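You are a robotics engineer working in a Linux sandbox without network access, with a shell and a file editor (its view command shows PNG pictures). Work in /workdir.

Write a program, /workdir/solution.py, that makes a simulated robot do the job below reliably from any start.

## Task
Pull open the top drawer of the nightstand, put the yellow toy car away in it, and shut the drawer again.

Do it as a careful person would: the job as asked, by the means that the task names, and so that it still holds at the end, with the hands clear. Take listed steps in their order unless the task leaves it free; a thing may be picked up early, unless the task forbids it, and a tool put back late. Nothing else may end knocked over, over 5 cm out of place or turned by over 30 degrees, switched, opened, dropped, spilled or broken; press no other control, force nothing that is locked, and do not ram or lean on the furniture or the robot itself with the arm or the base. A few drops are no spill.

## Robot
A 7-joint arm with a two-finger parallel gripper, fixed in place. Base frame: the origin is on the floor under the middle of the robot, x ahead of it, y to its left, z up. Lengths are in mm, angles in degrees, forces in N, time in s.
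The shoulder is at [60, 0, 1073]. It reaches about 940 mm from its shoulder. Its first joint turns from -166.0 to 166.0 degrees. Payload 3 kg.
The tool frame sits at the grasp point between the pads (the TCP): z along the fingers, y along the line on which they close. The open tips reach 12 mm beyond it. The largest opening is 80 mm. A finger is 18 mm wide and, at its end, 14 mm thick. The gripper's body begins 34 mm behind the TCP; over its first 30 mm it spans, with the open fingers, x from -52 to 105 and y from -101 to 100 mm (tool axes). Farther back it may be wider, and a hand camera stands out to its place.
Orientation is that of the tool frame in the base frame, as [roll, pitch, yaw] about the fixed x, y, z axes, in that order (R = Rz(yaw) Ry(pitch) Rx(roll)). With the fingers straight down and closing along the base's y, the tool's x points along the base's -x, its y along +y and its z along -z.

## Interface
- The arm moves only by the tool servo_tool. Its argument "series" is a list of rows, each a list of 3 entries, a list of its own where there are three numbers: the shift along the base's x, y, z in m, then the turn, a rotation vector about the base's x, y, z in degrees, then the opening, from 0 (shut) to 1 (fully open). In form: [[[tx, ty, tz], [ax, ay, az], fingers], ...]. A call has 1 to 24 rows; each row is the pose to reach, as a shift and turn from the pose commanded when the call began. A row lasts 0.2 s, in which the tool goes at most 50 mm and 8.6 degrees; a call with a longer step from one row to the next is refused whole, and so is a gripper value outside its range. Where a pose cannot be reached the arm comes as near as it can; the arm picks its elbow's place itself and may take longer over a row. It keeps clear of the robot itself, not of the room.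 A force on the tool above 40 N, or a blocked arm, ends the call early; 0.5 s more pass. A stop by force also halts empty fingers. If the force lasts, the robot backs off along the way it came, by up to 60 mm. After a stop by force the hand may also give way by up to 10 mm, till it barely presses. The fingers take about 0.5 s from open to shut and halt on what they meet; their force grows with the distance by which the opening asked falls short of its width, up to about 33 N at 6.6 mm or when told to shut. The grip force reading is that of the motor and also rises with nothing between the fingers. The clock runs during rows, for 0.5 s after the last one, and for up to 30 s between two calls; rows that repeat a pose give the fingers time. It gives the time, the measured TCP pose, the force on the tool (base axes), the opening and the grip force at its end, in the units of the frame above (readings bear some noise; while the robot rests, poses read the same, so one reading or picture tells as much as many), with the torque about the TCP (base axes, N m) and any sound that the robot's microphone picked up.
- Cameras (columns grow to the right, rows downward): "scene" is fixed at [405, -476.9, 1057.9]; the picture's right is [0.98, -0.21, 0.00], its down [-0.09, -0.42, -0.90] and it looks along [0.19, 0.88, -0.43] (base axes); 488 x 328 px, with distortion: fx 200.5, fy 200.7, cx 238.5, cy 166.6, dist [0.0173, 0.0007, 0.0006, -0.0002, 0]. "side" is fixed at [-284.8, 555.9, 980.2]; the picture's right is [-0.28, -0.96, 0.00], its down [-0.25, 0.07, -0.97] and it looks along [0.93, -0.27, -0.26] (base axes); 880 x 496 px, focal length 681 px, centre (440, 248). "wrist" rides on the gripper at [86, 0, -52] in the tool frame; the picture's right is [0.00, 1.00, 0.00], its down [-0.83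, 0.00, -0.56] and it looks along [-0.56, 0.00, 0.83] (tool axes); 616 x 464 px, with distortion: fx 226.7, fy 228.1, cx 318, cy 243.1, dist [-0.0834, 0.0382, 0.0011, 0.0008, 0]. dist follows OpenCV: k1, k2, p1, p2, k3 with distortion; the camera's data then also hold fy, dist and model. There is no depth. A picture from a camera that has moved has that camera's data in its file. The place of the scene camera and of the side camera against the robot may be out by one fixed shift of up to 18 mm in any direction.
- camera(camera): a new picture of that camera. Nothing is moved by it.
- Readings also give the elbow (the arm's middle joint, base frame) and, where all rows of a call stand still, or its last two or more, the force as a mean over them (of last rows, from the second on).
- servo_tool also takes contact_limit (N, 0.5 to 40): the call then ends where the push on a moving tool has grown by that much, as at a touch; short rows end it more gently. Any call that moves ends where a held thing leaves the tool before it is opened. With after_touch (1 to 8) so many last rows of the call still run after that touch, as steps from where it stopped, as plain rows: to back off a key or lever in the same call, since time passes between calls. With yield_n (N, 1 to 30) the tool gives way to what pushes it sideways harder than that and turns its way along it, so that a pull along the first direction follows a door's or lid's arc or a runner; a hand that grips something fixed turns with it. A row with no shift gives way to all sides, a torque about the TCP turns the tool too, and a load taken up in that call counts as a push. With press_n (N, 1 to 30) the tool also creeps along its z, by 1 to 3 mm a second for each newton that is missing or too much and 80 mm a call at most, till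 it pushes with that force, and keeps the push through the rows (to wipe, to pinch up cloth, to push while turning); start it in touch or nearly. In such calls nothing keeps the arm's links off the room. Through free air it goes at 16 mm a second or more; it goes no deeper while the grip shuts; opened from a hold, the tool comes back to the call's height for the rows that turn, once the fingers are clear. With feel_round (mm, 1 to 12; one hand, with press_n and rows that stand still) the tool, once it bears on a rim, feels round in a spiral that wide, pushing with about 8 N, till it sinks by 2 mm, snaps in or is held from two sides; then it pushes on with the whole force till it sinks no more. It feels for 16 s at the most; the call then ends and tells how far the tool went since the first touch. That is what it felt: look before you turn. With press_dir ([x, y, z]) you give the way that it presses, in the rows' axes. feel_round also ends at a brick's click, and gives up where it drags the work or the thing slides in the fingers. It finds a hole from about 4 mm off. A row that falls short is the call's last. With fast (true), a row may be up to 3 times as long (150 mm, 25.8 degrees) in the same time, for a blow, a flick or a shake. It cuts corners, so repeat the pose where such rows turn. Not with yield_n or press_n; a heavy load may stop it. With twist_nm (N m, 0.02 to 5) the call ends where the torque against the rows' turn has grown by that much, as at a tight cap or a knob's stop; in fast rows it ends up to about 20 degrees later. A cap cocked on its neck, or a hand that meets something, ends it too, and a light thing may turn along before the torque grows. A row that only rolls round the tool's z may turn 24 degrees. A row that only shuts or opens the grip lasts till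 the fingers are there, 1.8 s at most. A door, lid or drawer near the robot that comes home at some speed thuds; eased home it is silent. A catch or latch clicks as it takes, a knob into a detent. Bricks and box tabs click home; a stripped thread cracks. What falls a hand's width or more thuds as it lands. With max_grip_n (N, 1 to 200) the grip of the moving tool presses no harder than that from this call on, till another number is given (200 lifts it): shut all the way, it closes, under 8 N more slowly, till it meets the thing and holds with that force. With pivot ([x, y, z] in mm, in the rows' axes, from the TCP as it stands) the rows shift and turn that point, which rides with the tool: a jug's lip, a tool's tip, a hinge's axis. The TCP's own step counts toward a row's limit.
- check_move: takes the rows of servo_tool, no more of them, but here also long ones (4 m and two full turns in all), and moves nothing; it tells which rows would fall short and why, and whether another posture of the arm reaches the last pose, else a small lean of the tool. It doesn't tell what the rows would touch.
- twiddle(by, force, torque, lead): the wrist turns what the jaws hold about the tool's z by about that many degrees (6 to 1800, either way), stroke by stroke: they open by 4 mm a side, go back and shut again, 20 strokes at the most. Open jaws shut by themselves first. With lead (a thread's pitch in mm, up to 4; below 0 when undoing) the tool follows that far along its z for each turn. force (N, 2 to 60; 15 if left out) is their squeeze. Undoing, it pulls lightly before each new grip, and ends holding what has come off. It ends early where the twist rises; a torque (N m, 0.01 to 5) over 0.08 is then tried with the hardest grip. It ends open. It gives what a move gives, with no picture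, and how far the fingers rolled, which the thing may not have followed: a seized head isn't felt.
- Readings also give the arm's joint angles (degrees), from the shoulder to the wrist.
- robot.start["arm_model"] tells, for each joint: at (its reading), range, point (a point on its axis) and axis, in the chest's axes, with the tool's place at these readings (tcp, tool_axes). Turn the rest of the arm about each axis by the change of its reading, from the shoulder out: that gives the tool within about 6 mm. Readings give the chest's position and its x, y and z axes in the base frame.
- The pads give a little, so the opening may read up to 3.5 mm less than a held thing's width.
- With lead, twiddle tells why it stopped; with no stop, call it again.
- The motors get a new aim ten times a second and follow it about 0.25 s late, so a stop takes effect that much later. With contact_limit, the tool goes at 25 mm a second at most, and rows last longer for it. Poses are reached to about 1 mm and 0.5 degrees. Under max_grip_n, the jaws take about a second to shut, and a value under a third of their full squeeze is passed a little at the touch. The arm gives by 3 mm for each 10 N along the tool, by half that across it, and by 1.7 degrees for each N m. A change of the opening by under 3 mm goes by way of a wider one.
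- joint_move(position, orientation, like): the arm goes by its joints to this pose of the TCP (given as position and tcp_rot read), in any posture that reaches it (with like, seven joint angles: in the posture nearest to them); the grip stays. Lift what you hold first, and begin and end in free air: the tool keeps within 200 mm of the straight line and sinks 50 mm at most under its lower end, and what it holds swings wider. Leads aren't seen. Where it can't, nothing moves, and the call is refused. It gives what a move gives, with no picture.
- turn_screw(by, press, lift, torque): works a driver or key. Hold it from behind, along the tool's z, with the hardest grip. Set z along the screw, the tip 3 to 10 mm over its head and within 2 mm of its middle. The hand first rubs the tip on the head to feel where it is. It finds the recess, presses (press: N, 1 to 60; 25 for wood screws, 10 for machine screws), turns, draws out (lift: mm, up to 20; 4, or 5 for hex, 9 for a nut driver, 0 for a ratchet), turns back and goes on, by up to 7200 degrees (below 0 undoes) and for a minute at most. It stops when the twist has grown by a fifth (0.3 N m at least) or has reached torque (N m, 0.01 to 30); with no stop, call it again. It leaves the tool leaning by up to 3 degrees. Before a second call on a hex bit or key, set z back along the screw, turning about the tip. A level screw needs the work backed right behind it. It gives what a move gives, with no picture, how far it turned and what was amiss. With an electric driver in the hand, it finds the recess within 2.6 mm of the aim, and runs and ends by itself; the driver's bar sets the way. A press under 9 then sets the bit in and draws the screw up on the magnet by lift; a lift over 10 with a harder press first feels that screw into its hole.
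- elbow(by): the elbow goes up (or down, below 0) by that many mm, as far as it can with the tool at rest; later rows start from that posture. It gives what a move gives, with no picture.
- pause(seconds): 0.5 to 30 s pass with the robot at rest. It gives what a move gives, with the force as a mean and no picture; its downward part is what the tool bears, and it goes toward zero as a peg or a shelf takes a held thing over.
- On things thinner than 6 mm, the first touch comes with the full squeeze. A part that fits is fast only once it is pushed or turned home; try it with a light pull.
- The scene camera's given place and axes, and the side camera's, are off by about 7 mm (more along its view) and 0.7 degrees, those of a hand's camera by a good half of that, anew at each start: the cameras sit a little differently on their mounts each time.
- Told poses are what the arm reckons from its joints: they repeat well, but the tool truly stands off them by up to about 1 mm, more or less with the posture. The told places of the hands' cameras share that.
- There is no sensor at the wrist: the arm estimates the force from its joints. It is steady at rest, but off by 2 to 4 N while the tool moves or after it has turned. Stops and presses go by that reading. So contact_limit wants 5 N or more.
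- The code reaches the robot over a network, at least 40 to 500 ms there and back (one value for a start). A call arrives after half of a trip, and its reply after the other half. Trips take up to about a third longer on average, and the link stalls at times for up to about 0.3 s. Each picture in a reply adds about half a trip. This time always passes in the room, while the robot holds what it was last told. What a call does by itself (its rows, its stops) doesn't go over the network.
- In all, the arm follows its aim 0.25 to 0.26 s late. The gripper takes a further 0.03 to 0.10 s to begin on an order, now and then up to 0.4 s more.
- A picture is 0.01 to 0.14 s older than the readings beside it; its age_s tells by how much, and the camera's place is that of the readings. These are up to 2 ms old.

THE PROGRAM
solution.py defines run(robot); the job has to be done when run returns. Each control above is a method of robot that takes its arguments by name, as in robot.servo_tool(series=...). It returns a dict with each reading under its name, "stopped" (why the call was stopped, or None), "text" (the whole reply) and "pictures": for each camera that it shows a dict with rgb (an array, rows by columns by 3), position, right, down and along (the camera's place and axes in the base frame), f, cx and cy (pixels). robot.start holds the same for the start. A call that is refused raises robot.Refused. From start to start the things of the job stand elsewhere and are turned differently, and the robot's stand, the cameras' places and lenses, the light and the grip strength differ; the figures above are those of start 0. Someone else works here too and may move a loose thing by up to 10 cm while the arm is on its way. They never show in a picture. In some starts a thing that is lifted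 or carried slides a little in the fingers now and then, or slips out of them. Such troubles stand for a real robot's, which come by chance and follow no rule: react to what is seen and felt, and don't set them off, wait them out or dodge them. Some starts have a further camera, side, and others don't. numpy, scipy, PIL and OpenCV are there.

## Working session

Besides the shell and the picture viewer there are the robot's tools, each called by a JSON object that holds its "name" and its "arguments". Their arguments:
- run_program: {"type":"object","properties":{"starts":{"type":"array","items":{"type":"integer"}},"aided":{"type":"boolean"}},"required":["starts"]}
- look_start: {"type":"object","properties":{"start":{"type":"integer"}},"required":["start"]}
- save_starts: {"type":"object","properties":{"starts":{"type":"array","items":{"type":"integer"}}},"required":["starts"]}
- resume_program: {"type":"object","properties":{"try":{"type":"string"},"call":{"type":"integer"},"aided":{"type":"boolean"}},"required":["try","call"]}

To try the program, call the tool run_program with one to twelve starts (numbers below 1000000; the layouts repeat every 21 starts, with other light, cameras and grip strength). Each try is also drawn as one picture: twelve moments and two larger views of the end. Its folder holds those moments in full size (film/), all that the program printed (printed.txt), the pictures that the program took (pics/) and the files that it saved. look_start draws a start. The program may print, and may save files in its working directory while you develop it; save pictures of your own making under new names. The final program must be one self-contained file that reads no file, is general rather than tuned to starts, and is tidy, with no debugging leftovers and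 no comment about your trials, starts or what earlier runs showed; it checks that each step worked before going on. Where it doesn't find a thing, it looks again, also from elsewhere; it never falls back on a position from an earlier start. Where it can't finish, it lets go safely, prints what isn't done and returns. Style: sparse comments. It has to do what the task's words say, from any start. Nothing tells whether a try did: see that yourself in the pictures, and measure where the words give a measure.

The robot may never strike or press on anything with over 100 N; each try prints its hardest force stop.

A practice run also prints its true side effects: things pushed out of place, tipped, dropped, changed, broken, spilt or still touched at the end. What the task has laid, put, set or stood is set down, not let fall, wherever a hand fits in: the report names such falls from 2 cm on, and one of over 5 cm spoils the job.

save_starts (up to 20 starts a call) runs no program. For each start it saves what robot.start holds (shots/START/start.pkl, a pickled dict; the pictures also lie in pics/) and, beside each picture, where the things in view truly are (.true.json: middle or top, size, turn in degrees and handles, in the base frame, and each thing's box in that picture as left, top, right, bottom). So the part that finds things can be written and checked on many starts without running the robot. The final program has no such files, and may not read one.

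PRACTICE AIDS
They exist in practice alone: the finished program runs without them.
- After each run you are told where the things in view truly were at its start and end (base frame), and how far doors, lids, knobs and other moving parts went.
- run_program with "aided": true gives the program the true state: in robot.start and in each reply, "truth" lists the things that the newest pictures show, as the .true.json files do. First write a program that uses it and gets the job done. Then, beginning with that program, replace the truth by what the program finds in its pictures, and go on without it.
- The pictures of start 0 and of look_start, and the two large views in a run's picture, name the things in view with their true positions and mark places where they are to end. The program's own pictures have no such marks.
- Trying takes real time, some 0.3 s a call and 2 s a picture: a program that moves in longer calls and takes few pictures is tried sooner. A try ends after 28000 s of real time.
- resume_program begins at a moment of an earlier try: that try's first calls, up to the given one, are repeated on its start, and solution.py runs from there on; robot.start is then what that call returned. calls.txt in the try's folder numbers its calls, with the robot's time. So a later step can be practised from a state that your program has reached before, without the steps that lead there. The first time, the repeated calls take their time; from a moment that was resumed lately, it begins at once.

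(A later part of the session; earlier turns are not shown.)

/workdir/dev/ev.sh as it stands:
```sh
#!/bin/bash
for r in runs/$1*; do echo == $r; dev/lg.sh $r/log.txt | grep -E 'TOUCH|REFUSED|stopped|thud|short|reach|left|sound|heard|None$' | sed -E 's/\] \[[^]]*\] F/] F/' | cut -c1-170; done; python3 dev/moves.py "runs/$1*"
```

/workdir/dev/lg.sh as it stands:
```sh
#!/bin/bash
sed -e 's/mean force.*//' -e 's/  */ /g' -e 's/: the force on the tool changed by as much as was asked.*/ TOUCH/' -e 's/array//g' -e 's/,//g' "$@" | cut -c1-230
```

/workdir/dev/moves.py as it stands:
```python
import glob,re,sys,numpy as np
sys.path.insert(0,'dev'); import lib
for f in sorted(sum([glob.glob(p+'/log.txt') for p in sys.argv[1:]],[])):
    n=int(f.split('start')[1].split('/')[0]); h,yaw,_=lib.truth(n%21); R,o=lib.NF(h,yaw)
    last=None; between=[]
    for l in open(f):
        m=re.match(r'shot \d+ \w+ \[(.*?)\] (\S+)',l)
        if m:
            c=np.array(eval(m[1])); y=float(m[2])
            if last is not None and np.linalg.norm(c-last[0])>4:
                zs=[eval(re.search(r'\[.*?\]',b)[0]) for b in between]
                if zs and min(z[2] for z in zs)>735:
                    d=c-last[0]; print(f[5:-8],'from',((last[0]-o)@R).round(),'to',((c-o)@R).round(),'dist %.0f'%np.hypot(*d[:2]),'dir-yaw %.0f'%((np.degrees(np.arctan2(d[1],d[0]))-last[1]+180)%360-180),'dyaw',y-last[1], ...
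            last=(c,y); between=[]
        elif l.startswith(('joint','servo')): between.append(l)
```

{"name": "run_program", "arguments": {"starts": [126,127,128,129,130,131,132,133,134,135,136]}}

```text
start 126: the program ran to its end; ended at 188 s after 83 calls; force stops 0; side effects: none; picture: runs/020_start126/film.png
truly, at the start (base frame, mm): top nightstand drawer middle [669.0, 628.0, 523.0], slid to -0.0 (shut 0.0, open 250.0); toy car middle [814.0, 414.0, 703.0], turned -114.0 degrees; star cushion middle [739.0, -259.0, 755.0]
truly, at the end (base frame, mm): top nightstand drawer middle [669.0, 628.0, 523.0], slid to 0.2 (shut 0.0, open 250.0); toy car middle [663.0, 661.0, 498.0], turned -92.0 degrees; front wheel middle [662.0, 640.0, 492.0], turned to 355.7 degrees (shut 0.0, open 360.0); front wheel middle [671.0, 525.0, 742.0], turned to 0.0 degrees (shut 0.0, open 360.0); toy car middle [691.0, 519.0, 747.0], turned 163.0 degrees; rear wheel middle [663.0, 682.0, 492.0], turned to 336.1 degrees (shut 0.0, open 360.0); middle nightstand drawer middle [669.0, 628.0, 337.0], slid to 0.0 (shut 0.0, open 250.0); big book middle [715.0, 628.0, 713.0], turned -20.0 degrees; front wheel middle [680.0, 576.0, 821.0], turned to -0.0 degrees (shut 0.0, open 360.0); toy car middle [677.0, 597.0, 826.0], turned -83.0 degrees; wooden box middle [705.0, 659.0, 768.0], turned -20.0 degrees; rear wheel middle [674.0, 618.0, 821.0], turned to -0.0 degrees (shut 0.0, open 360.0); wooden lid middle [705.0, 659.0, 806.0], turned -20.0 degrees; baseball cap middle [560.0, 764.0, 799.0], turned -110.0 degrees
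truly, parts that move: top nightstand drawer slides from 0 (shut) to 250 (open) mm: -0 at the start, -0 to 243.2 on the way, 0.2 at the end; front wheel turns from 0 (shut) to 360 (open) degrees: -0 at the start, -0 to -0 on the way, -0 at the end; front wheel turns from 0 (shut) to 360 (open) degrees: 0 at the start, 0 to 0 on the way, 0 at the end; rear wheel turns from 0 (shut) to 360 (open) degrees: -0 at the start, -0 to 336.1 on the way, 336.1 at the end; front wheel turns from 0 (shut) to 360 (open) degrees: 0 at the start, 0 to 0 on the way, 0 at the end; rear wheel turns from 0 (shut) to 360 (open) degrees: 0 at the start, 0 to 0 on the way, 0 at the end; rear wheel turns from 0 (shut) to 360 (open) degrees: -0 at the start, -0 to -0 on the way, -0 at the end; rear wheel turns from 0 (shut) to 360 (open) degrees: 0 at the start, 0 to 0 on the way, 0 at the end

start 127: the program ran to its end; ended at 156 s after 75 calls; force stops 0; side effects: none; picture: runs/020_start127/film.png
truly, at the start (base frame, mm): top nightstand drawer middle [867.0, 71.0, 523.0], slid to -0.0 (shut 0.0, open 250.0); toy car middle [866.0, -180.0, 703.0], turned 146.0 degrees; toy car middle [806.0, -22.0, 747.0], turned 118.0 degrees; front wheel middle [796.0, -3.0, 742.0], turned to 0.0 degrees (shut 0.0, open 360.0); rear wheel middle [816.0, -40.0, 742.0], turned to 0.0 degrees (shut 0.0, open 360.0)
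truly, at the end (base frame, mm): top nightstand drawer middle [867.0, 71.0, 523.0], slid to 0.1 (shut 0.0, open 250.0); toy car middle [887.0, 110.0, 498.0], turned -135.0 degrees; toy car middle [806.0, -22.0, 747.0], turned 118.0 degrees; middle nightstand drawer middle [867.0, 71.0, 337.0], slid to 0.0 (shut 0.0, open 250.0); big book middle [899.0, 38.0, 713.0], turned -65.0 degrees; front wheel middle [838.0, 27.0, 821.0], turned to -0.0 degrees (shut 0.0, open 360.0); toy car middle [851.0, 43.0, 826.0], turned -128.0 degrees; wooden box middle [914.0, 68.0, 768.0], turned -65.0 degrees; rear wheel middle [864.0, 60.0, 821.0], turned to -0.0 degrees (shut 0.0, open 360.0); wooden lid middle [914.0, 68.0, 806.0], turned -65.0 degrees; baseball cap middle [886.0, 244.0, 799.0], turned -155.0 degrees
truly, parts that move: top nightstand drawer slides from 0 (shut) to 250 (open) mm: -0 at the start, -0 to 244.2 on the way, 0.1 at the end; front wheel turns from 0 (shut) to 360 (open) degrees: 0 at the start, 0 to 86.8 on the way, -0 at the end; rear wheel turns from 0 (shut) to 360 (open) degrees: 0 at the start, -24.2 to 0 on the way, -0 at the end; front wheel turns from 0 (shut) to 360 (open) degrees: -0 at the start, -0 to -0 on the way, -0 at the end; front wheel turns from 0 (shut) to 360 (open) degrees: 0 at the start, 0 to 0 on the way, 0 at the end; rear wheel turns from 0 (shut) to 360 (open) degrees: 0 at the start, 0 to 0 on the way, 0 at the end; rear wheel turns from 0 (shut) to 360 (open) degrees: -0 at the start, -0 to -0 on the way, -0 at the end; front wheel turns from 0 (shut) to 360 (open) degrees: 0 at the start, 0 to 0.7 on the way, 0.7 at the end

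start 128: the program ran to its end; ended at 182 s after 75 calls; force stops 0; side effects: none; picture: runs/020_start128/film.png
truly, at the start (base frame, mm): top nightstand drawer middle [917.0, 21.0, 523.0], slid to -0.0 (shut 0.0, open 250.0); toy car middle [800.0, -222.0, 703.0], turned -161.0 degrees
truly, at the end (base frame, mm): top nightstand drawer middle [917.0, 21.0, 523.0], slid to -0.0 (shut 0.0, open 250.0); toy car middle [936.0, 46.0, 498.0], turned -136.0 degrees; front wheel middle [921.0, 31.0, 492.0], turned to 59.4 degrees (shut 0.0, open 360.0); front wheel middle [846.0, -53.0, 742.0], turned to 0.0 degrees (shut 0.0, open 360.0); toy car middle [856.0, -72.0, 747.0], turned 118.0 degrees; rear wheel middle [951.0, 60.0, 492.0], turned to -28.4 degrees (shut 0.0, open 360.0); middle nightstand drawer middle [917.0, 21.0, 337.0], slid to 0.0 (shut 0.0, open 250.0); big book middle [949.0, -12.0, 713.0], turned -65.0 degrees; front wheel middle [888.0, -23.0, 821.0], turned to -0.0 degrees (shut 0.0, open 360.0); toy car middle [901.0, -7.0, 826.0], turned -128.0 degrees; wooden box middle [964.0, 18.0, 768.0], turned -65.0 degrees; rear wheel middle [914.0, 10.0, 821.0], turned to -0.0 degrees (shut 0.0, open 360.0); wooden lid middle [964.0, 18.0, 806.0], turned -65.0 degrees; baseball cap middle [936.0, 194.0, 799.0], turned -155.0 degrees
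truly, parts that move: top nightstand drawer slides from 0 (shut) to 250 (open) mm: -0 at the start, -0 to 244.1 on the way, -0 at the end; front wheel turns from 0 (shut) to 360 (open) degrees: -0 at the start, -0 to 54 on the way, 54 at the end; front wheel turns from 0 (shut) to 360 (open) degrees: -0 at the start, -0 to -0 on the way, -0 at the end; front wheel turns from 0 (shut) to 360 (open) degrees: 0 at the start, 0 to 0 on the way, 0 at the end; rear wheel turns from 0 (shut) to 360 (open) degrees: -0 at the start, -0 to -0 on the way, -0 at the end; front wheel turns from 0 (shut) to 360 (open) degrees: 0 at the start, 0 to 0 on the way, 0 at the end; rear wheel turns from 0 (shut) to 360 (open) degrees: 0 at the start, 0 to 0 on the way, 0 at the end; rear wheel turns from 0 (shut) to 360 (open) degrees: 0 at the start, 0 to 0 on the way, 0 at the end

start 129: the program ran to its end; ended at 165 s after 76 calls; force stops 0; side effects: none; picture: runs/020_start129/film.png
truly, at the start (base frame, mm): top nightstand drawer middle [668.0, 699.0, 523.0], slid to -0.0 (shut 0.0, open 250.0); toy car middle [795.0, 456.0, 703.0], turned -149.0 degrees
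truly, at the end (base frame, mm): top nightstand drawer middle [668.0, 699.0, 523.0], slid to -0.0 (shut 0.0, open 250.0); toy car middle [664.0, 731.0, 498.0], turned -92.0 degrees; front wheel middle [671.0, 596.0, 742.0], turned to 0.0 degrees (shut 0.0, open 360.0); front wheel middle [664.0, 710.0, 492.0], turned to 328.1 degrees (shut 0.0, open 360.0); toy car middle [691.0, 590.0, 747.0], turned 163.0 degrees; rear wheel middle [665.0, 752.0, 492.0], turned to 199.2 degrees (shut 0.0, open 360.0); big book middle [715.0, 699.0, 713.0], turned -20.0 degrees; middle nightstand drawer middle [668.0, 699.0, 337.0], slid to 0.0 (shut 0.0, open 250.0); front wheel middle [679.0, 647.0, 821.0], turned to -0.0 degrees (shut 0.0, open 360.0); toy car middle [677.0, 668.0, 826.0], turned -83.0 degrees; rear wheel middle [674.0, 689.0, 821.0], turned to -0.0 degrees (shut 0.0, open 360.0); wooden box middle [705.0, 730.0, 768.0], turned -20.0 degrees; wooden lid middle [705.0, 730.0, 806.0], turned -20.0 degrees; baseball cap middle [560.0, 835.0, 799.0], turned -110.0 degrees
truly, parts that move: top nightstand drawer slides from 0 (shut) to 250 (open) mm: -0 at the start, -0 to 242.5 on the way, -0 at the end; front wheel turns from 0 (shut) to 360 (open) degrees: -0 at the start, -0 to -0 on the way, -0 at the end; front wheel turns from 0 (shut) to 360 (open) degrees: 0 at the start, 0 to 0 on the way, 0 at the end; rear wheel turns from 0 (shut) to 360 (open) degrees: -0 at the start, -0 to 199.4 on the way, 199.2 at the end; rear wheel turns from 0 (shut) to 360 (open) degrees: -0 at the start, -0 to -0 on the way, -0 at the end; front wheel turns from 0 (shut) to 360 (open) degrees: 0 at the start, 0 to 0 on the way, 0 at the end; rear wheel turns from 0 (shut) to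 360 (open) degrees: 0 at the start, 0 to 0 on the way, 0 at the end; rear wheel turns from 0 (shut) to 360 (open) degrees: 0 at the start, 0 to 0 on the way, 0 at the end

start 130: the program ran to its end; ended at 161 s after 84 calls; force stops 0; side effects: none; picture: runs/020_start130/film.png
truly, at the start (base frame, mm): top nightstand drawer middle [867.0, 71.0, 523.0], slid to -0.0 (shut 0.0, open 250.0); toy car middle [872.0, -177.0, 703.0], turned 24.0 degrees; baseball cap middle [886.0, 244.0, 799.0], turned -155.0 degrees; front wheel middle [838.0, 27.0, 821.0], turned to -0.0 degrees (shut 0.0, open 360.0); toy car middle [851.0, 43.0, 826.0], turned -128.0 degrees; rear wheel middle [864.0, 60.0, 821.0], turned to -0.0 degrees (shut 0.0, open 360.0); front wheel middle [796.0, -3.0, 742.0], turned to 0.0 degrees (shut 0.0, open 360.0); toy car middle [806.0, -22.0, 747.0], turned 118.0 degrees
truly, at the end (base frame, mm): top nightstand drawer middle [867.0, 71.0, 523.0], slid to -0.0 (shut 0.0, open 250.0); toy car middle [884.0, 88.0, 498.0], turned -136.0 degrees; front wheel middle [796.0, -3.0, 742.0], turned to 0.0 degrees (shut 0.0, open 360.0); toy car middle [806.0, -22.0, 747.0], turned 118.0 degrees; rear wheel middle [899.0, 102.0, 492.0], turned to -477.0 degrees (shut 0.0, open 360.0); middle nightstand drawer middle [867.0, 71.0, 337.0], slid to 0.0 (shut 0.0, open 250.0); big book middle [899.0, 38.0, 713.0], turned -65.0 degrees; front wheel middle [838.0, 27.0, 821.0], turned to -0.0 degrees (shut 0.0, open 360.0); toy car middle [851.0, 43.0, 826.0], turned -128.0 degrees; wooden box middle [914.0, 67.0, 768.0], turned -65.0 degrees; rear wheel middle [864.0, 60.0, 821.0], turned to -0.0 degrees (shut 0.0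, open 360.0); wooden lid middle [914.0, 67.0, 806.0], turned -65.0 degrees; baseball cap middle [886.0, 244.0, 799.0], turned -155.0 degrees
truly, parts that move: top nightstand drawer slides from 0 (shut) to 250 (open) mm: -0 at the start, -0 to 244.2 on the way, -0 at the end; front wheel turns from 0 (shut) to 360 (open) degrees: -0 at the start, -0 to -0 on the way, -0 at the end; rear wheel turns from 0 (shut) to 360 (open) degrees: -0 at the start, -479.7 to -0 on the way, -477 at the end; front wheel turns from 0 (shut) to 360 (open) degrees: 0 at the start, 0 to 0 on the way, 0 at the end; rear wheel turns from 0 (shut) to 360 (open) degrees: -0 at the start, -0 to -0 on the way, -0 at the end; rear wheel turns from 0 (shut) to 360 (open) degrees: 0 at the start, 0 to 0 on the way, 0 at the end; rear wheel turns from 0 (shut) to 360 (open) degrees: 0 at the start, 0 to 0 on the way, 0 at the end; middle nightstand drawer slides from 0 (shut) to 250 (open) mm: 0 at the start, 0 to 0 on the way, 0 at the end

start 131: the program ran to its end; ended at 146 s after 75 calls; force stops 0; side effects: none; picture: runs/020_start131/film.png
truly, at the start (base frame, mm): top nightstand drawer middle [592.0, -633.0, 523.0], slid to -0.0 (shut 0.0, open 250.0); toy car middle [349.0, -743.0, 703.0], turned -145.0 degrees; front wheel middle [490.0, -636.0, 742.0], turned to 0.0 degrees (shut 0.0, open 360.0); front wheel middle [541.0, -644.0, 821.0], turned to -0.0 degrees (shut 0.0, open 360.0); toy car middle [484.0, -656.0, 747.0], turned 73.0 degrees; toy car middle [562.0, -642.0, 826.0], turned -173.0 degrees; rear wheel middle [478.0, -676.0, 742.0], turned to 0.0 degrees (shut 0.0, open 360.0); rear wheel middle [366.0, -731.0, 697.0], turned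 to 0.0 degrees (shut 0.0, open 360.0); front wheel middle [331.0, -755.0, 697.0], turned to 0.0 degrees (shut 0.0, open 360.0); wooden lid middle [624.0, -670.0, 806.0], turned -110.0 degrees; wooden box middle [624.0, -670.0, 768.0], turned -110.0 degrees; baseball cap middle [728.0, -525.0, 799.0], turned 160.0 degrees
truly, at the end (base frame, mm): top nightstand drawer middle [592.0, -633.0, 523.0], slid to 0.1 (shut 0.0, open 250.0); toy car middle [595.0, -665.0, 498.0], turned -89.0 degrees; rear wheel middle [595.0, -644.0, 492.0], turned to -35.8 degrees (shut 0.0, open 360.0); front wheel middle [490.0, -636.0, 742.0], turned to 0.0 degrees (shut 0.0, open 360.0); toy car middle [484.0, -656.0, 747.0], turned 73.0 degrees; rear wheel middle [478.0, -676.0, 742.0], turned to 0.0 degrees (shut 0.0, open 360.0); front wheel middle [596.0, -686.0, 492.0], turned to 18.0 degrees (shut 0.0, open 360.0); middle nightstand drawer middle [592.0, -633.0, 337.0], slid to 0.0 (shut 0.0, open 250.0); big book middle [592.0, -679.0, 713.0], turned -110.0 degrees; front wheel middle [541.0, -644.0, 821.0], turned to -0.0 degrees (shut 0.0, open 360.0); toy car middle [562.0, -642.0, 826.0], turned -173.0 degrees; wooden box middle [624.0, -670.0, 768.0], turned -110.0 degrees; wooden lid middle [624.0, -670.0, 806.0], turned -110.0 degrees; baseball cap middle [728.0, -525.0, 799.0], turned 160.0 degrees
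truly, parts that move: top nightstand drawer slides from 0 (shut) to 250 (open) mm: -0 at the start, -0 to 244.8 on the way, 0.1 at the end; front wheel turns from 0 (shut) to 360 (open) degrees: 0 at the start, 0 to 0 on the way, 0 at the end; front wheel turns from 0 (shut) to 360 (open) degrees: -0 at the start, -0 to -0 on the way, -0 at the end; rear wheel turns from 0 (shut) to 360 (open) degrees: 0 at the start, 0 to 0 on the way, 0 at the end; rear wheel turns from 0 (shut) to 360 (open) degrees: 0 at the start, 0 to 0 on the way, 0 at the end; front wheel turns from 0 (shut) to 360 (open) degrees: 0 at the start, 0 to 0 on the way, 0 at the end; front wheel turns from 0 (shut) to 360 (open) degrees: -0 at the start, -0 to 21 on the way, 21 at the end; middle nightstand drawer slides from 0 (shut) to 250 (open) mm: 0 at the start, 0 to 0 on the way, 0 at the end

start 132: the program ran to its end; ended at 174 s after 73 calls; force stops 0; side effects: none; picture: runs/020_start132/film.png
truly, at the start (base frame, mm): top nightstand drawer middle [775.0, 451.0, 523.0], slid to -0.0 (shut 0.0, open 250.0); toy car middle [880.0, 205.0, 703.0], turned -132.0 degrees
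truly, at the end (base frame, mm): top nightstand drawer middle [775.0, 451.0, 523.0], slid to -0.0 (shut 0.0, open 250.0); toy car middle [819.0, 436.0, 498.0], turned -179.0 degrees; front wheel middle [798.0, 435.0, 492.0], turned to 185.6 degrees (shut 0.0, open 360.0); front wheel middle [777.0, 349.0, 742.0], turned to 0.0 degrees (shut 0.0, open 360.0); toy car middle [797.0, 343.0, 747.0], turned 163.0 degrees; middle nightstand drawer middle [774.0, 451.0, 337.0], slid to 0.0 (shut 0.0, open 250.0); big book middle [821.0, 451.0, 713.0], turned -20.0 degrees; front wheel middle [785.0, 400.0, 821.0], turned to -0.0 degrees (shut 0.0, open 360.0); toy car middle [783.0, 420.0, 826.0], turned -83.0 degrees; wooden box middle [811.0, 483.0, 768.0], turned -20.0 degrees; rear wheel middle [780.0, 441.0, 821.0], turned to -0.0 degrees (shut 0.0, open 360.0); wooden lid middle [811.0, 483.0, 806.0], turned -20.0 degrees; baseball cap middle [666.0, 587.0, 799.0], turned -110.0 degrees
truly, parts that move: top nightstand drawer slides from 0 (shut) to 250 (open) mm: -0 at the start, -0 to 243.7 on the way, -0 at the end; front wheel turns from 0 (shut) to 360 (open) degrees: -0 at the start, -0 to 182.6 on the way, 182.6 at the end; front wheel turns from 0 (shut) to 360 (open) degrees: -0 at the start, -0 to -0 on the way, -0 at the end; front wheel turns from 0 (shut) to 360 (open) degrees: 0 at the start, 0 to 0 on the way, 0 at the end; rear wheel turns from 0 (shut) to 360 (open) degrees: -0 at the start, -48.6 to -0 on the way, -0 at the end; front wheel turns from 0 (shut) to 360 (open) degrees: 0 at the start, 0 to 0 on the way, 0 at the end; rear wheel turns from 0 (shut) to 360 (open) degrees: 0 at the start, 0 to 0 on the way, 0 at the end; rear wheel turns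 from 0 (shut) to 360 (open) degrees: -0 at the start, -0 to -0 on the way, -0 at the end

start 133: the program ran to its end; ended at 167 s after 83 calls; force stops 0; side effects: none; picture: runs/020_start133/film.png
truly, at the start (base frame, mm): top nightstand drawer middle [867.0, -29.0, 523.0], slid to -0.0 (shut 0.0, open 250.0); toy car middle [863.0, -272.0, 703.0], turned -107.0 degrees; front wheel middle [796.0, -103.0, 742.0], turned to 0.0 degrees (shut 0.0, open 360.0); front wheel middle [838.0, -73.0, 821.0], turned to -0.0 degrees (shut 0.0, open 360.0); toy car middle [806.0, -122.0, 747.0], turned 118.0 degrees; toy car middle [851.0, -57.0, 826.0], turned -128.0 degrees; rear wheel middle [864.0, -40.0, 821.0], turned to -0.0 degrees (shut 0.0, open 360.0); rear wheel middle [816.0, -140.0, 742.0], turned to 0.0 degrees (shut 0.0, open 360.0)
truly, at the end (base frame, mm): top nightstand drawer middle [867.0, -29.0, 523.0], slid to 0.1 (shut 0.0, open 250.0); toy car middle [889.0, -47.0, 498.0], turned -43.0 degrees; rear wheel middle [874.0, -33.0, 492.0], turned to 127.5 degrees (shut 0.0, open 360.0); front wheel middle [796.0, -103.0, 742.0], turned to 0.0 degrees (shut 0.0, open 360.0); toy car middle [806.0, -122.0, 747.0], turned 118.0 degrees; rear wheel middle [816.0, -140.0, 742.0], turned to 0.0 degrees (shut 0.0, open 360.0); front wheel middle [905.0, -61.0, 492.0], turned to 140.5 degrees (shut 0.0, open 360.0); middle nightstand drawer middle [867.0, -29.0, 337.0], slid to 0.0 (shut 0.0, open 250.0); big book middle [899.0, -62.0, 713.0], turned -65.0 degrees; front wheel middle [838.0, -73.0, 821.0], turned to -0.0 degrees (shut 0.0, open 360.0); toy car middle [851.0, -57.0, 826.0], turned -128.0 degrees; wooden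 box middle [914.0, -33.0, 768.0], turned -65.0 degrees; rear wheel middle [864.0, -40.0, 821.0], turned to -0.0 degrees (shut 0.0, open 360.0); wooden lid middle [914.0, -33.0, 806.0], turned -65.0 degrees; baseball cap middle [886.0, 144.0, 799.0], turned -155.0 degrees
truly, parts that move: top nightstand drawer slides from 0 (shut) to 250 (open) mm: -0 at the start, -0 to 243.7 on the way, 0.1 at the end; front wheel turns from 0 (shut) to 360 (open) degrees: 0 at the start, 0 to 0 on the way, 0 at the end; front wheel turns from 0 (shut) to 360 (open) degrees: -0 at the start, -0 to -0 on the way, -0 at the end; rear wheel turns from 0 (shut) to 360 (open) degrees: -0 at the start, -0 to -0 on the way, -0 at the end; rear wheel turns from 0 (shut) to 360 (open) degrees: 0 at the start, 0 to 0 on the way, 0 at the end; rear wheel turns from 0 (shut) to 360 (open) degrees: -0 at the start, -0 to 128.8 on the way, 128.8 at the end; rear wheel turns from 0 (shut) to 360 (open) degrees: 0 at the start, 0 to 0 on the way, 0 at the end; front wheel turns from 0 (shut) to 360 (open) degrees: 0 at the start, 0 to 0 on the way, 0 at the end

start 134: the program ran to its end; ended at 172 s after 75 calls; force stops 0; side effects: none; picture: runs/020_start134/film.png
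truly, at the start (base frame, mm): top nightstand drawer middle [917.0, 21.0, 523.0], slid to -0.0 (shut 0.0, open 250.0); toy car middle [811.0, -226.0, 703.0], turned -113.0 degrees; front wheel middle [803.0, -245.0, 697.0], turned to 0.0 degrees (shut 0.0, open 360.0); rear wheel middle [819.0, -207.0, 697.0], turned to 0.0 degrees (shut 0.0, open 360.0)
truly, at the end (base frame, mm): top nightstand drawer middle [917.0, 21.0, 523.0], slid to 0.1 (shut 0.0, open 250.0); toy car middle [937.0, 7.0, 498.0], turned 136.0 degrees; front wheel middle [922.0, 21.0, 492.0], turned to -497.6 degrees (shut 0.0, open 360.0); front wheel middle [846.0, -53.0, 742.0], turned to 0.0 degrees (shut 0.0, open 360.0); toy car middle [856.0, -72.0, 747.0], turned 118.0 degrees; rear wheel middle [866.0, -90.0, 742.0], turned to 0.0 degrees (shut 0.0, open 360.0); middle nightstand drawer middle [917.0, 21.0, 337.0], slid to 0.0 (shut 0.0, open 250.0); big book middle [949.0, -12.0, 713.0], turned -65.0 degrees; front wheel middle [888.0, -23.0, 821.0], turned to -0.0 degrees (shut 0.0, open 360.0); toy car middle [901.0, -7.0, 826.0], turned -128.0 degrees; wooden box middle [964.0, 18.0, 768.0], turned -65.0 degrees; wooden lid middle [964.0, 18.0, 806.0], turned -65.0 degrees; baseball cap middle [936.0, 194.0, 799.0], turned -155.0 degrees
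truly, parts that move: top nightstand drawer slides from 0 (shut) to 250 (open) mm: -0 at the start, -0 to 243.8 on the way, 0.1 at the end; front wheel turns from 0 (shut) to 360 (open) degrees: 0 at the start, -503.3 to 0 on the way, -503.3 at the end; rear wheel turns from 0 (shut) to 360 (open) degrees: 0 at the start, -565.6 to 0 on the way, 0 at the end; front wheel turns from 0 (shut) to 360 (open) degrees: -0 at the start, -0 to -0 on the way, -0 at the end; front wheel turns from 0 (shut) to 360 (open) degrees: 0 at the start, 0 to 0 on the way, 0 at the end; rear wheel turns from 0 (shut) to 360 (open) degrees: 0 at the start, 0 to 0 on the way, 0 at the end; rear wheel turns from 0 (shut) to 360 (open) degrees: 0 at the start, 0 to 0 on the way, 0 at the end; front wheel turns from 0 (shut) to 360 (open) degrees: 0 at the start, 0 to 0 on the way, 0 at the end

start 135: the program ran to its end; ended at 192 s after 84 calls; force stops 0; side effects: none; picture: runs/020_start135/film.png
truly, at the start (base frame, mm): top nightstand drawer middle [775.0, 239.0, 523.0], slid to -0.0 (shut 0.0, open 250.0); toy car middle [933.0, 72.0, 703.0], turned 57.0 degrees; front wheel middle [786.0, 187.0, 821.0], turned to -0.0 degrees (shut 0.0, open 360.0); front wheel middle [777.0, 137.0, 742.0], turned to 0.0 degrees (shut 0.0, open 360.0); toy car middle [783.0, 208.0, 826.0], turned -83.0 degrees; toy car middle [797.0, 131.0, 747.0], turned 163.0 degrees; rear wheel middle [817.0, 125.0, 742.0], turned to 0.0 degrees (shut 0.0, open 360.0); wooden lid middle [811.0, 270.0, 806.0], turned -20.0 degrees; baseball cap middle [666.0, 375.0, 799.0], turned -110.0 degrees; wooden box middle [811.0, 270.0, 768.0], turned -20.0 degrees; big book middle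 [821.0, 239.0, 713.0], turned -20.0 degrees; rear wheel middle [922.0, 55.0, 697.0], turned to 0.0 degrees (shut 0.0, open 360.0)
truly, at the end (base frame, mm): top nightstand drawer middle [775.0, 239.0, 523.0], slid to -0.0 (shut 0.0, open 250.0); toy car middle [800.0, 247.0, 498.0], turned 2.0 degrees; front wheel middle [777.0, 137.0, 742.0], turned to 0.0 degrees (shut 0.0, open 360.0); toy car middle [797.0, 131.0, 747.0], turned 163.0 degrees; rear wheel middle [817.0, 125.0, 742.0], turned to 0.0 degrees (shut 0.0, open 360.0); middle nightstand drawer middle [775.0, 239.0, 337.0], slid to 0.0 (shut 0.0, open 250.0); big book middle [821.0, 239.0, 713.0], turned -20.0 degrees; front wheel middle [786.0, 187.0, 821.0], turned to -0.0 degrees (shut 0.0, open 360.0); toy car middle [783.0, 208.0, 826.0], turned -83.0 degrees; wooden box middle [811.0, 270.0, 768.0], turned -20.0 degrees; wooden lid middle [811.0, 270.0, 806.0], turned -20.0 degrees; baseball cap middle [666.0, 375.0, 799.0], turned -110.0 degrees
truly, parts that move: top nightstand drawer slides from 0 (shut) to 250 (open) mm: -0 at the start, -0 to 243.4 on the way, -0 at the end; front wheel turns from 0 (shut) to 360 (open) degrees: -0 at the start, -0 to -0 on the way, -0 at the end; front wheel turns from 0 (shut) to 360 (open) degrees: 0 at the start, 0 to 0 on the way, 0 at the end; rear wheel turns from 0 (shut) to 360 (open) degrees: 0 at the start, 0 to 0 on the way, 0 at the end; rear wheel turns from 0 (shut) to 360 (open) degrees: 0 at the start, 0 to 0 on the way, 0 at the end; rear wheel turns from 0 (shut) to 360 (open) degrees: 0 at the start, -582.1 to 0 on the way, 0 at the end; rear wheel turns from 0 (shut) to 360 (open) degrees: -0 at the start, -0 to -0 on the way, -0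 at the end; middle nightstand drawer slides from 0 (shut) to 250 (open) mm: 0 at the start, 0 to 0 on the way, 0 at the end

start 136: the program ran to its end; ended at 145 s after 73 calls; force stops 0; side effects: none; picture: runs/020_start136/film.png
truly, at the start (base frame, mm): top nightstand drawer middle [867.0, 21.0, 523.0], slid to -0.0 (shut 0.0, open 250.0); toy car middle [804.0, -221.0, 703.0], turned 117.0 degrees; front wheel middle [796.0, -53.0, 742.0], turned to 0.0 degrees (shut 0.0, open 360.0); toy car middle [806.0, -72.0, 747.0], turned 118.0 degrees; front wheel middle [838.0, -23.0, 821.0], turned to -0.0 degrees (shut 0.0, open 360.0); rear wheel middle [816.0, -90.0, 742.0], turned to 0.0 degrees (shut 0.0, open 360.0); toy car middle [851.0, -7.0, 826.0], turned -128.0 degrees; front wheel middle [794.0, -202.0, 697.0], turned to 0.0 degrees (shut 0.0, open 360.0)
truly, at the end (base frame, mm): top nightstand drawer middle [867.0, 21.0, 523.0], slid to -0.0 (shut 0.0, open 250.0); toy car middle [886.0, 43.0, 498.0], turned -137.0 degrees; front wheel middle [871.0, 29.0, 492.0], turned to 31.1 degrees (shut 0.0, open 360.0); front wheel middle [796.0, -53.0, 742.0], turned to 0.0 degrees (shut 0.0, open 360.0); toy car middle [806.0, -72.0, 747.0], turned 118.0 degrees; rear wheel middle [816.0, -90.0, 742.0], turned to 0.0 degrees (shut 0.0, open 360.0); middle nightstand drawer middle [867.0, 21.0, 337.0], slid to 0.0 (shut 0.0, open 250.0); big book middle [899.0, -12.0, 713.0], turned -65.0 degrees; toy car middle [851.0, -7.0, 826.0], turned -128.0 degrees; wooden box middle [914.0, 18.0, 768.0], turned -65.0 degrees; wooden lid middle [914.0, 18.0, 806.0], turned -65.0 degrees; baseball cap middle [886.0, 194.0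, 799.0], turned -155.0 degrees
truly, parts that move: top nightstand drawer slides from 0 (shut) to 250 (open) mm: -0 at the start, -0 to 244 on the way, -0 at the end; front wheel turns from 0 (shut) to 360 (open) degrees: 0 at the start, 0 to 0 on the way, 0 at the end; front wheel turns from 0 (shut) to 360 (open) degrees: -0 at the start, -0 to -0 on the way, -0 at the end; rear wheel turns from 0 (shut) to 360 (open) degrees: 0 at the start, -13 to 0 on the way, 0 at the end; front wheel turns from 0 (shut) to 360 (open) degrees: 0 at the start, 0 to 0 on the way, 0 at the end; rear wheel turns from 0 (shut) to 360 (open) degrees: 0 at the start, 0 to 0 on the way, 0 at the end; rear wheel turns from 0 (shut) to 360 (open) degrees: 0 at the start, 0 to 0 on the way, 0 at the end; middle nightstand drawer slides from 0 (shut) to 250 (open) mm: 0 at the start, 0 to 0 on the way, 0 at the end
```

```bash
cd /workdir && dev/ev.sh 020 2>&1 | cut -c1-200 | head -90; cat runs/020*/printed.txt
```

```text
== runs/020_start126
servo 76.4 [808.0 369.8 725.4] F [0.3 -0.1 1.1] w 80.1 0.1 stopped in row 18 TOUCH
servo 136.4 [490.7 491.8 506.8] F [-0.1 0.3 -0.2] w 26.8 32.6 stopped in row 23 TOUCH
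== runs/020_start127
servo 105.7 [644.3 110.5 507.2] F [-1.2 -1.2 0.6] w 26.6 34.9 stopped in row 22 TOUCH
== runs/020_start128
servo 124.2 [695.7 49.9 506.2] F [-2.1 0.0 1.6] w 26.9 27.1 stopped in row 22 TOUCH
== runs/020_start129
servo 75.0 [795.8 412.5 725.8] F [-1.2 -1.7 1.3] w 80.1 0.1 stopped in row 17 TOUCH
servo 118.2 [492.6 562.4 505.8] F [-0.3 -0.2 1.0] w 26.6 42.6 stopped in row 22 TOUCH
== runs/020_start130
servo 71.7 [826.2 -190.2 725.7] F [0.4 -1.7 1.8] w 80.1 0.3 stopped in row 17 TOUCH
servo 116.4 [641.8 89.0 503.5] F [0.1 -0.7 1.2] w 26.6 40.4 stopped in row 20 TOUCH
== runs/020_start131
servo 97.2 [422.2 -487.4 503.6] F [0.9 -0.2 -1.7] w 26.9 21.7 stopped in row 22 TOUCH
== runs/020_start132
servo 120.3 [649.1 264.6 512.8] F [0.3 -0.3 0.5] w 26.7 33.9 stopped in row 20 TOUCH
== runs/020_start133
servo 82.9 [823.7 -288.5 725.4] F [0.2 -0.3 1.0] w 79.9 0.0 stopped in row 18 TOUCH
servo 122.0 [641.8 -43.2 503.4] F [2.4 -1.4 2.7] w 26.6 32.7 stopped in row 20 TOUCH
== runs/020_start134
servo 117.3 [694.6 5.9 503.8] F [-0.9 0.2 -0.5] w 26.7 36.8 stopped in row 21 TOUCH
== runs/020_start135
servo 82.8 [912.7 30.6 725.0] F [2.5 1.2 0.2] w 80.0 0.1 stopped in row 18 TOUCH
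servo 140.7 [626.0 74.3 506.1] F [-0.3 2.0 1.1] w 26.7 34.1 stopped in row 21 TOUCH
== runs/020_start136
servo 99.0 [643.2 44.7 503.8] F [0.3 0.2 0.5] w 26.5 41.9 stopped in row 21 TOUCH
```

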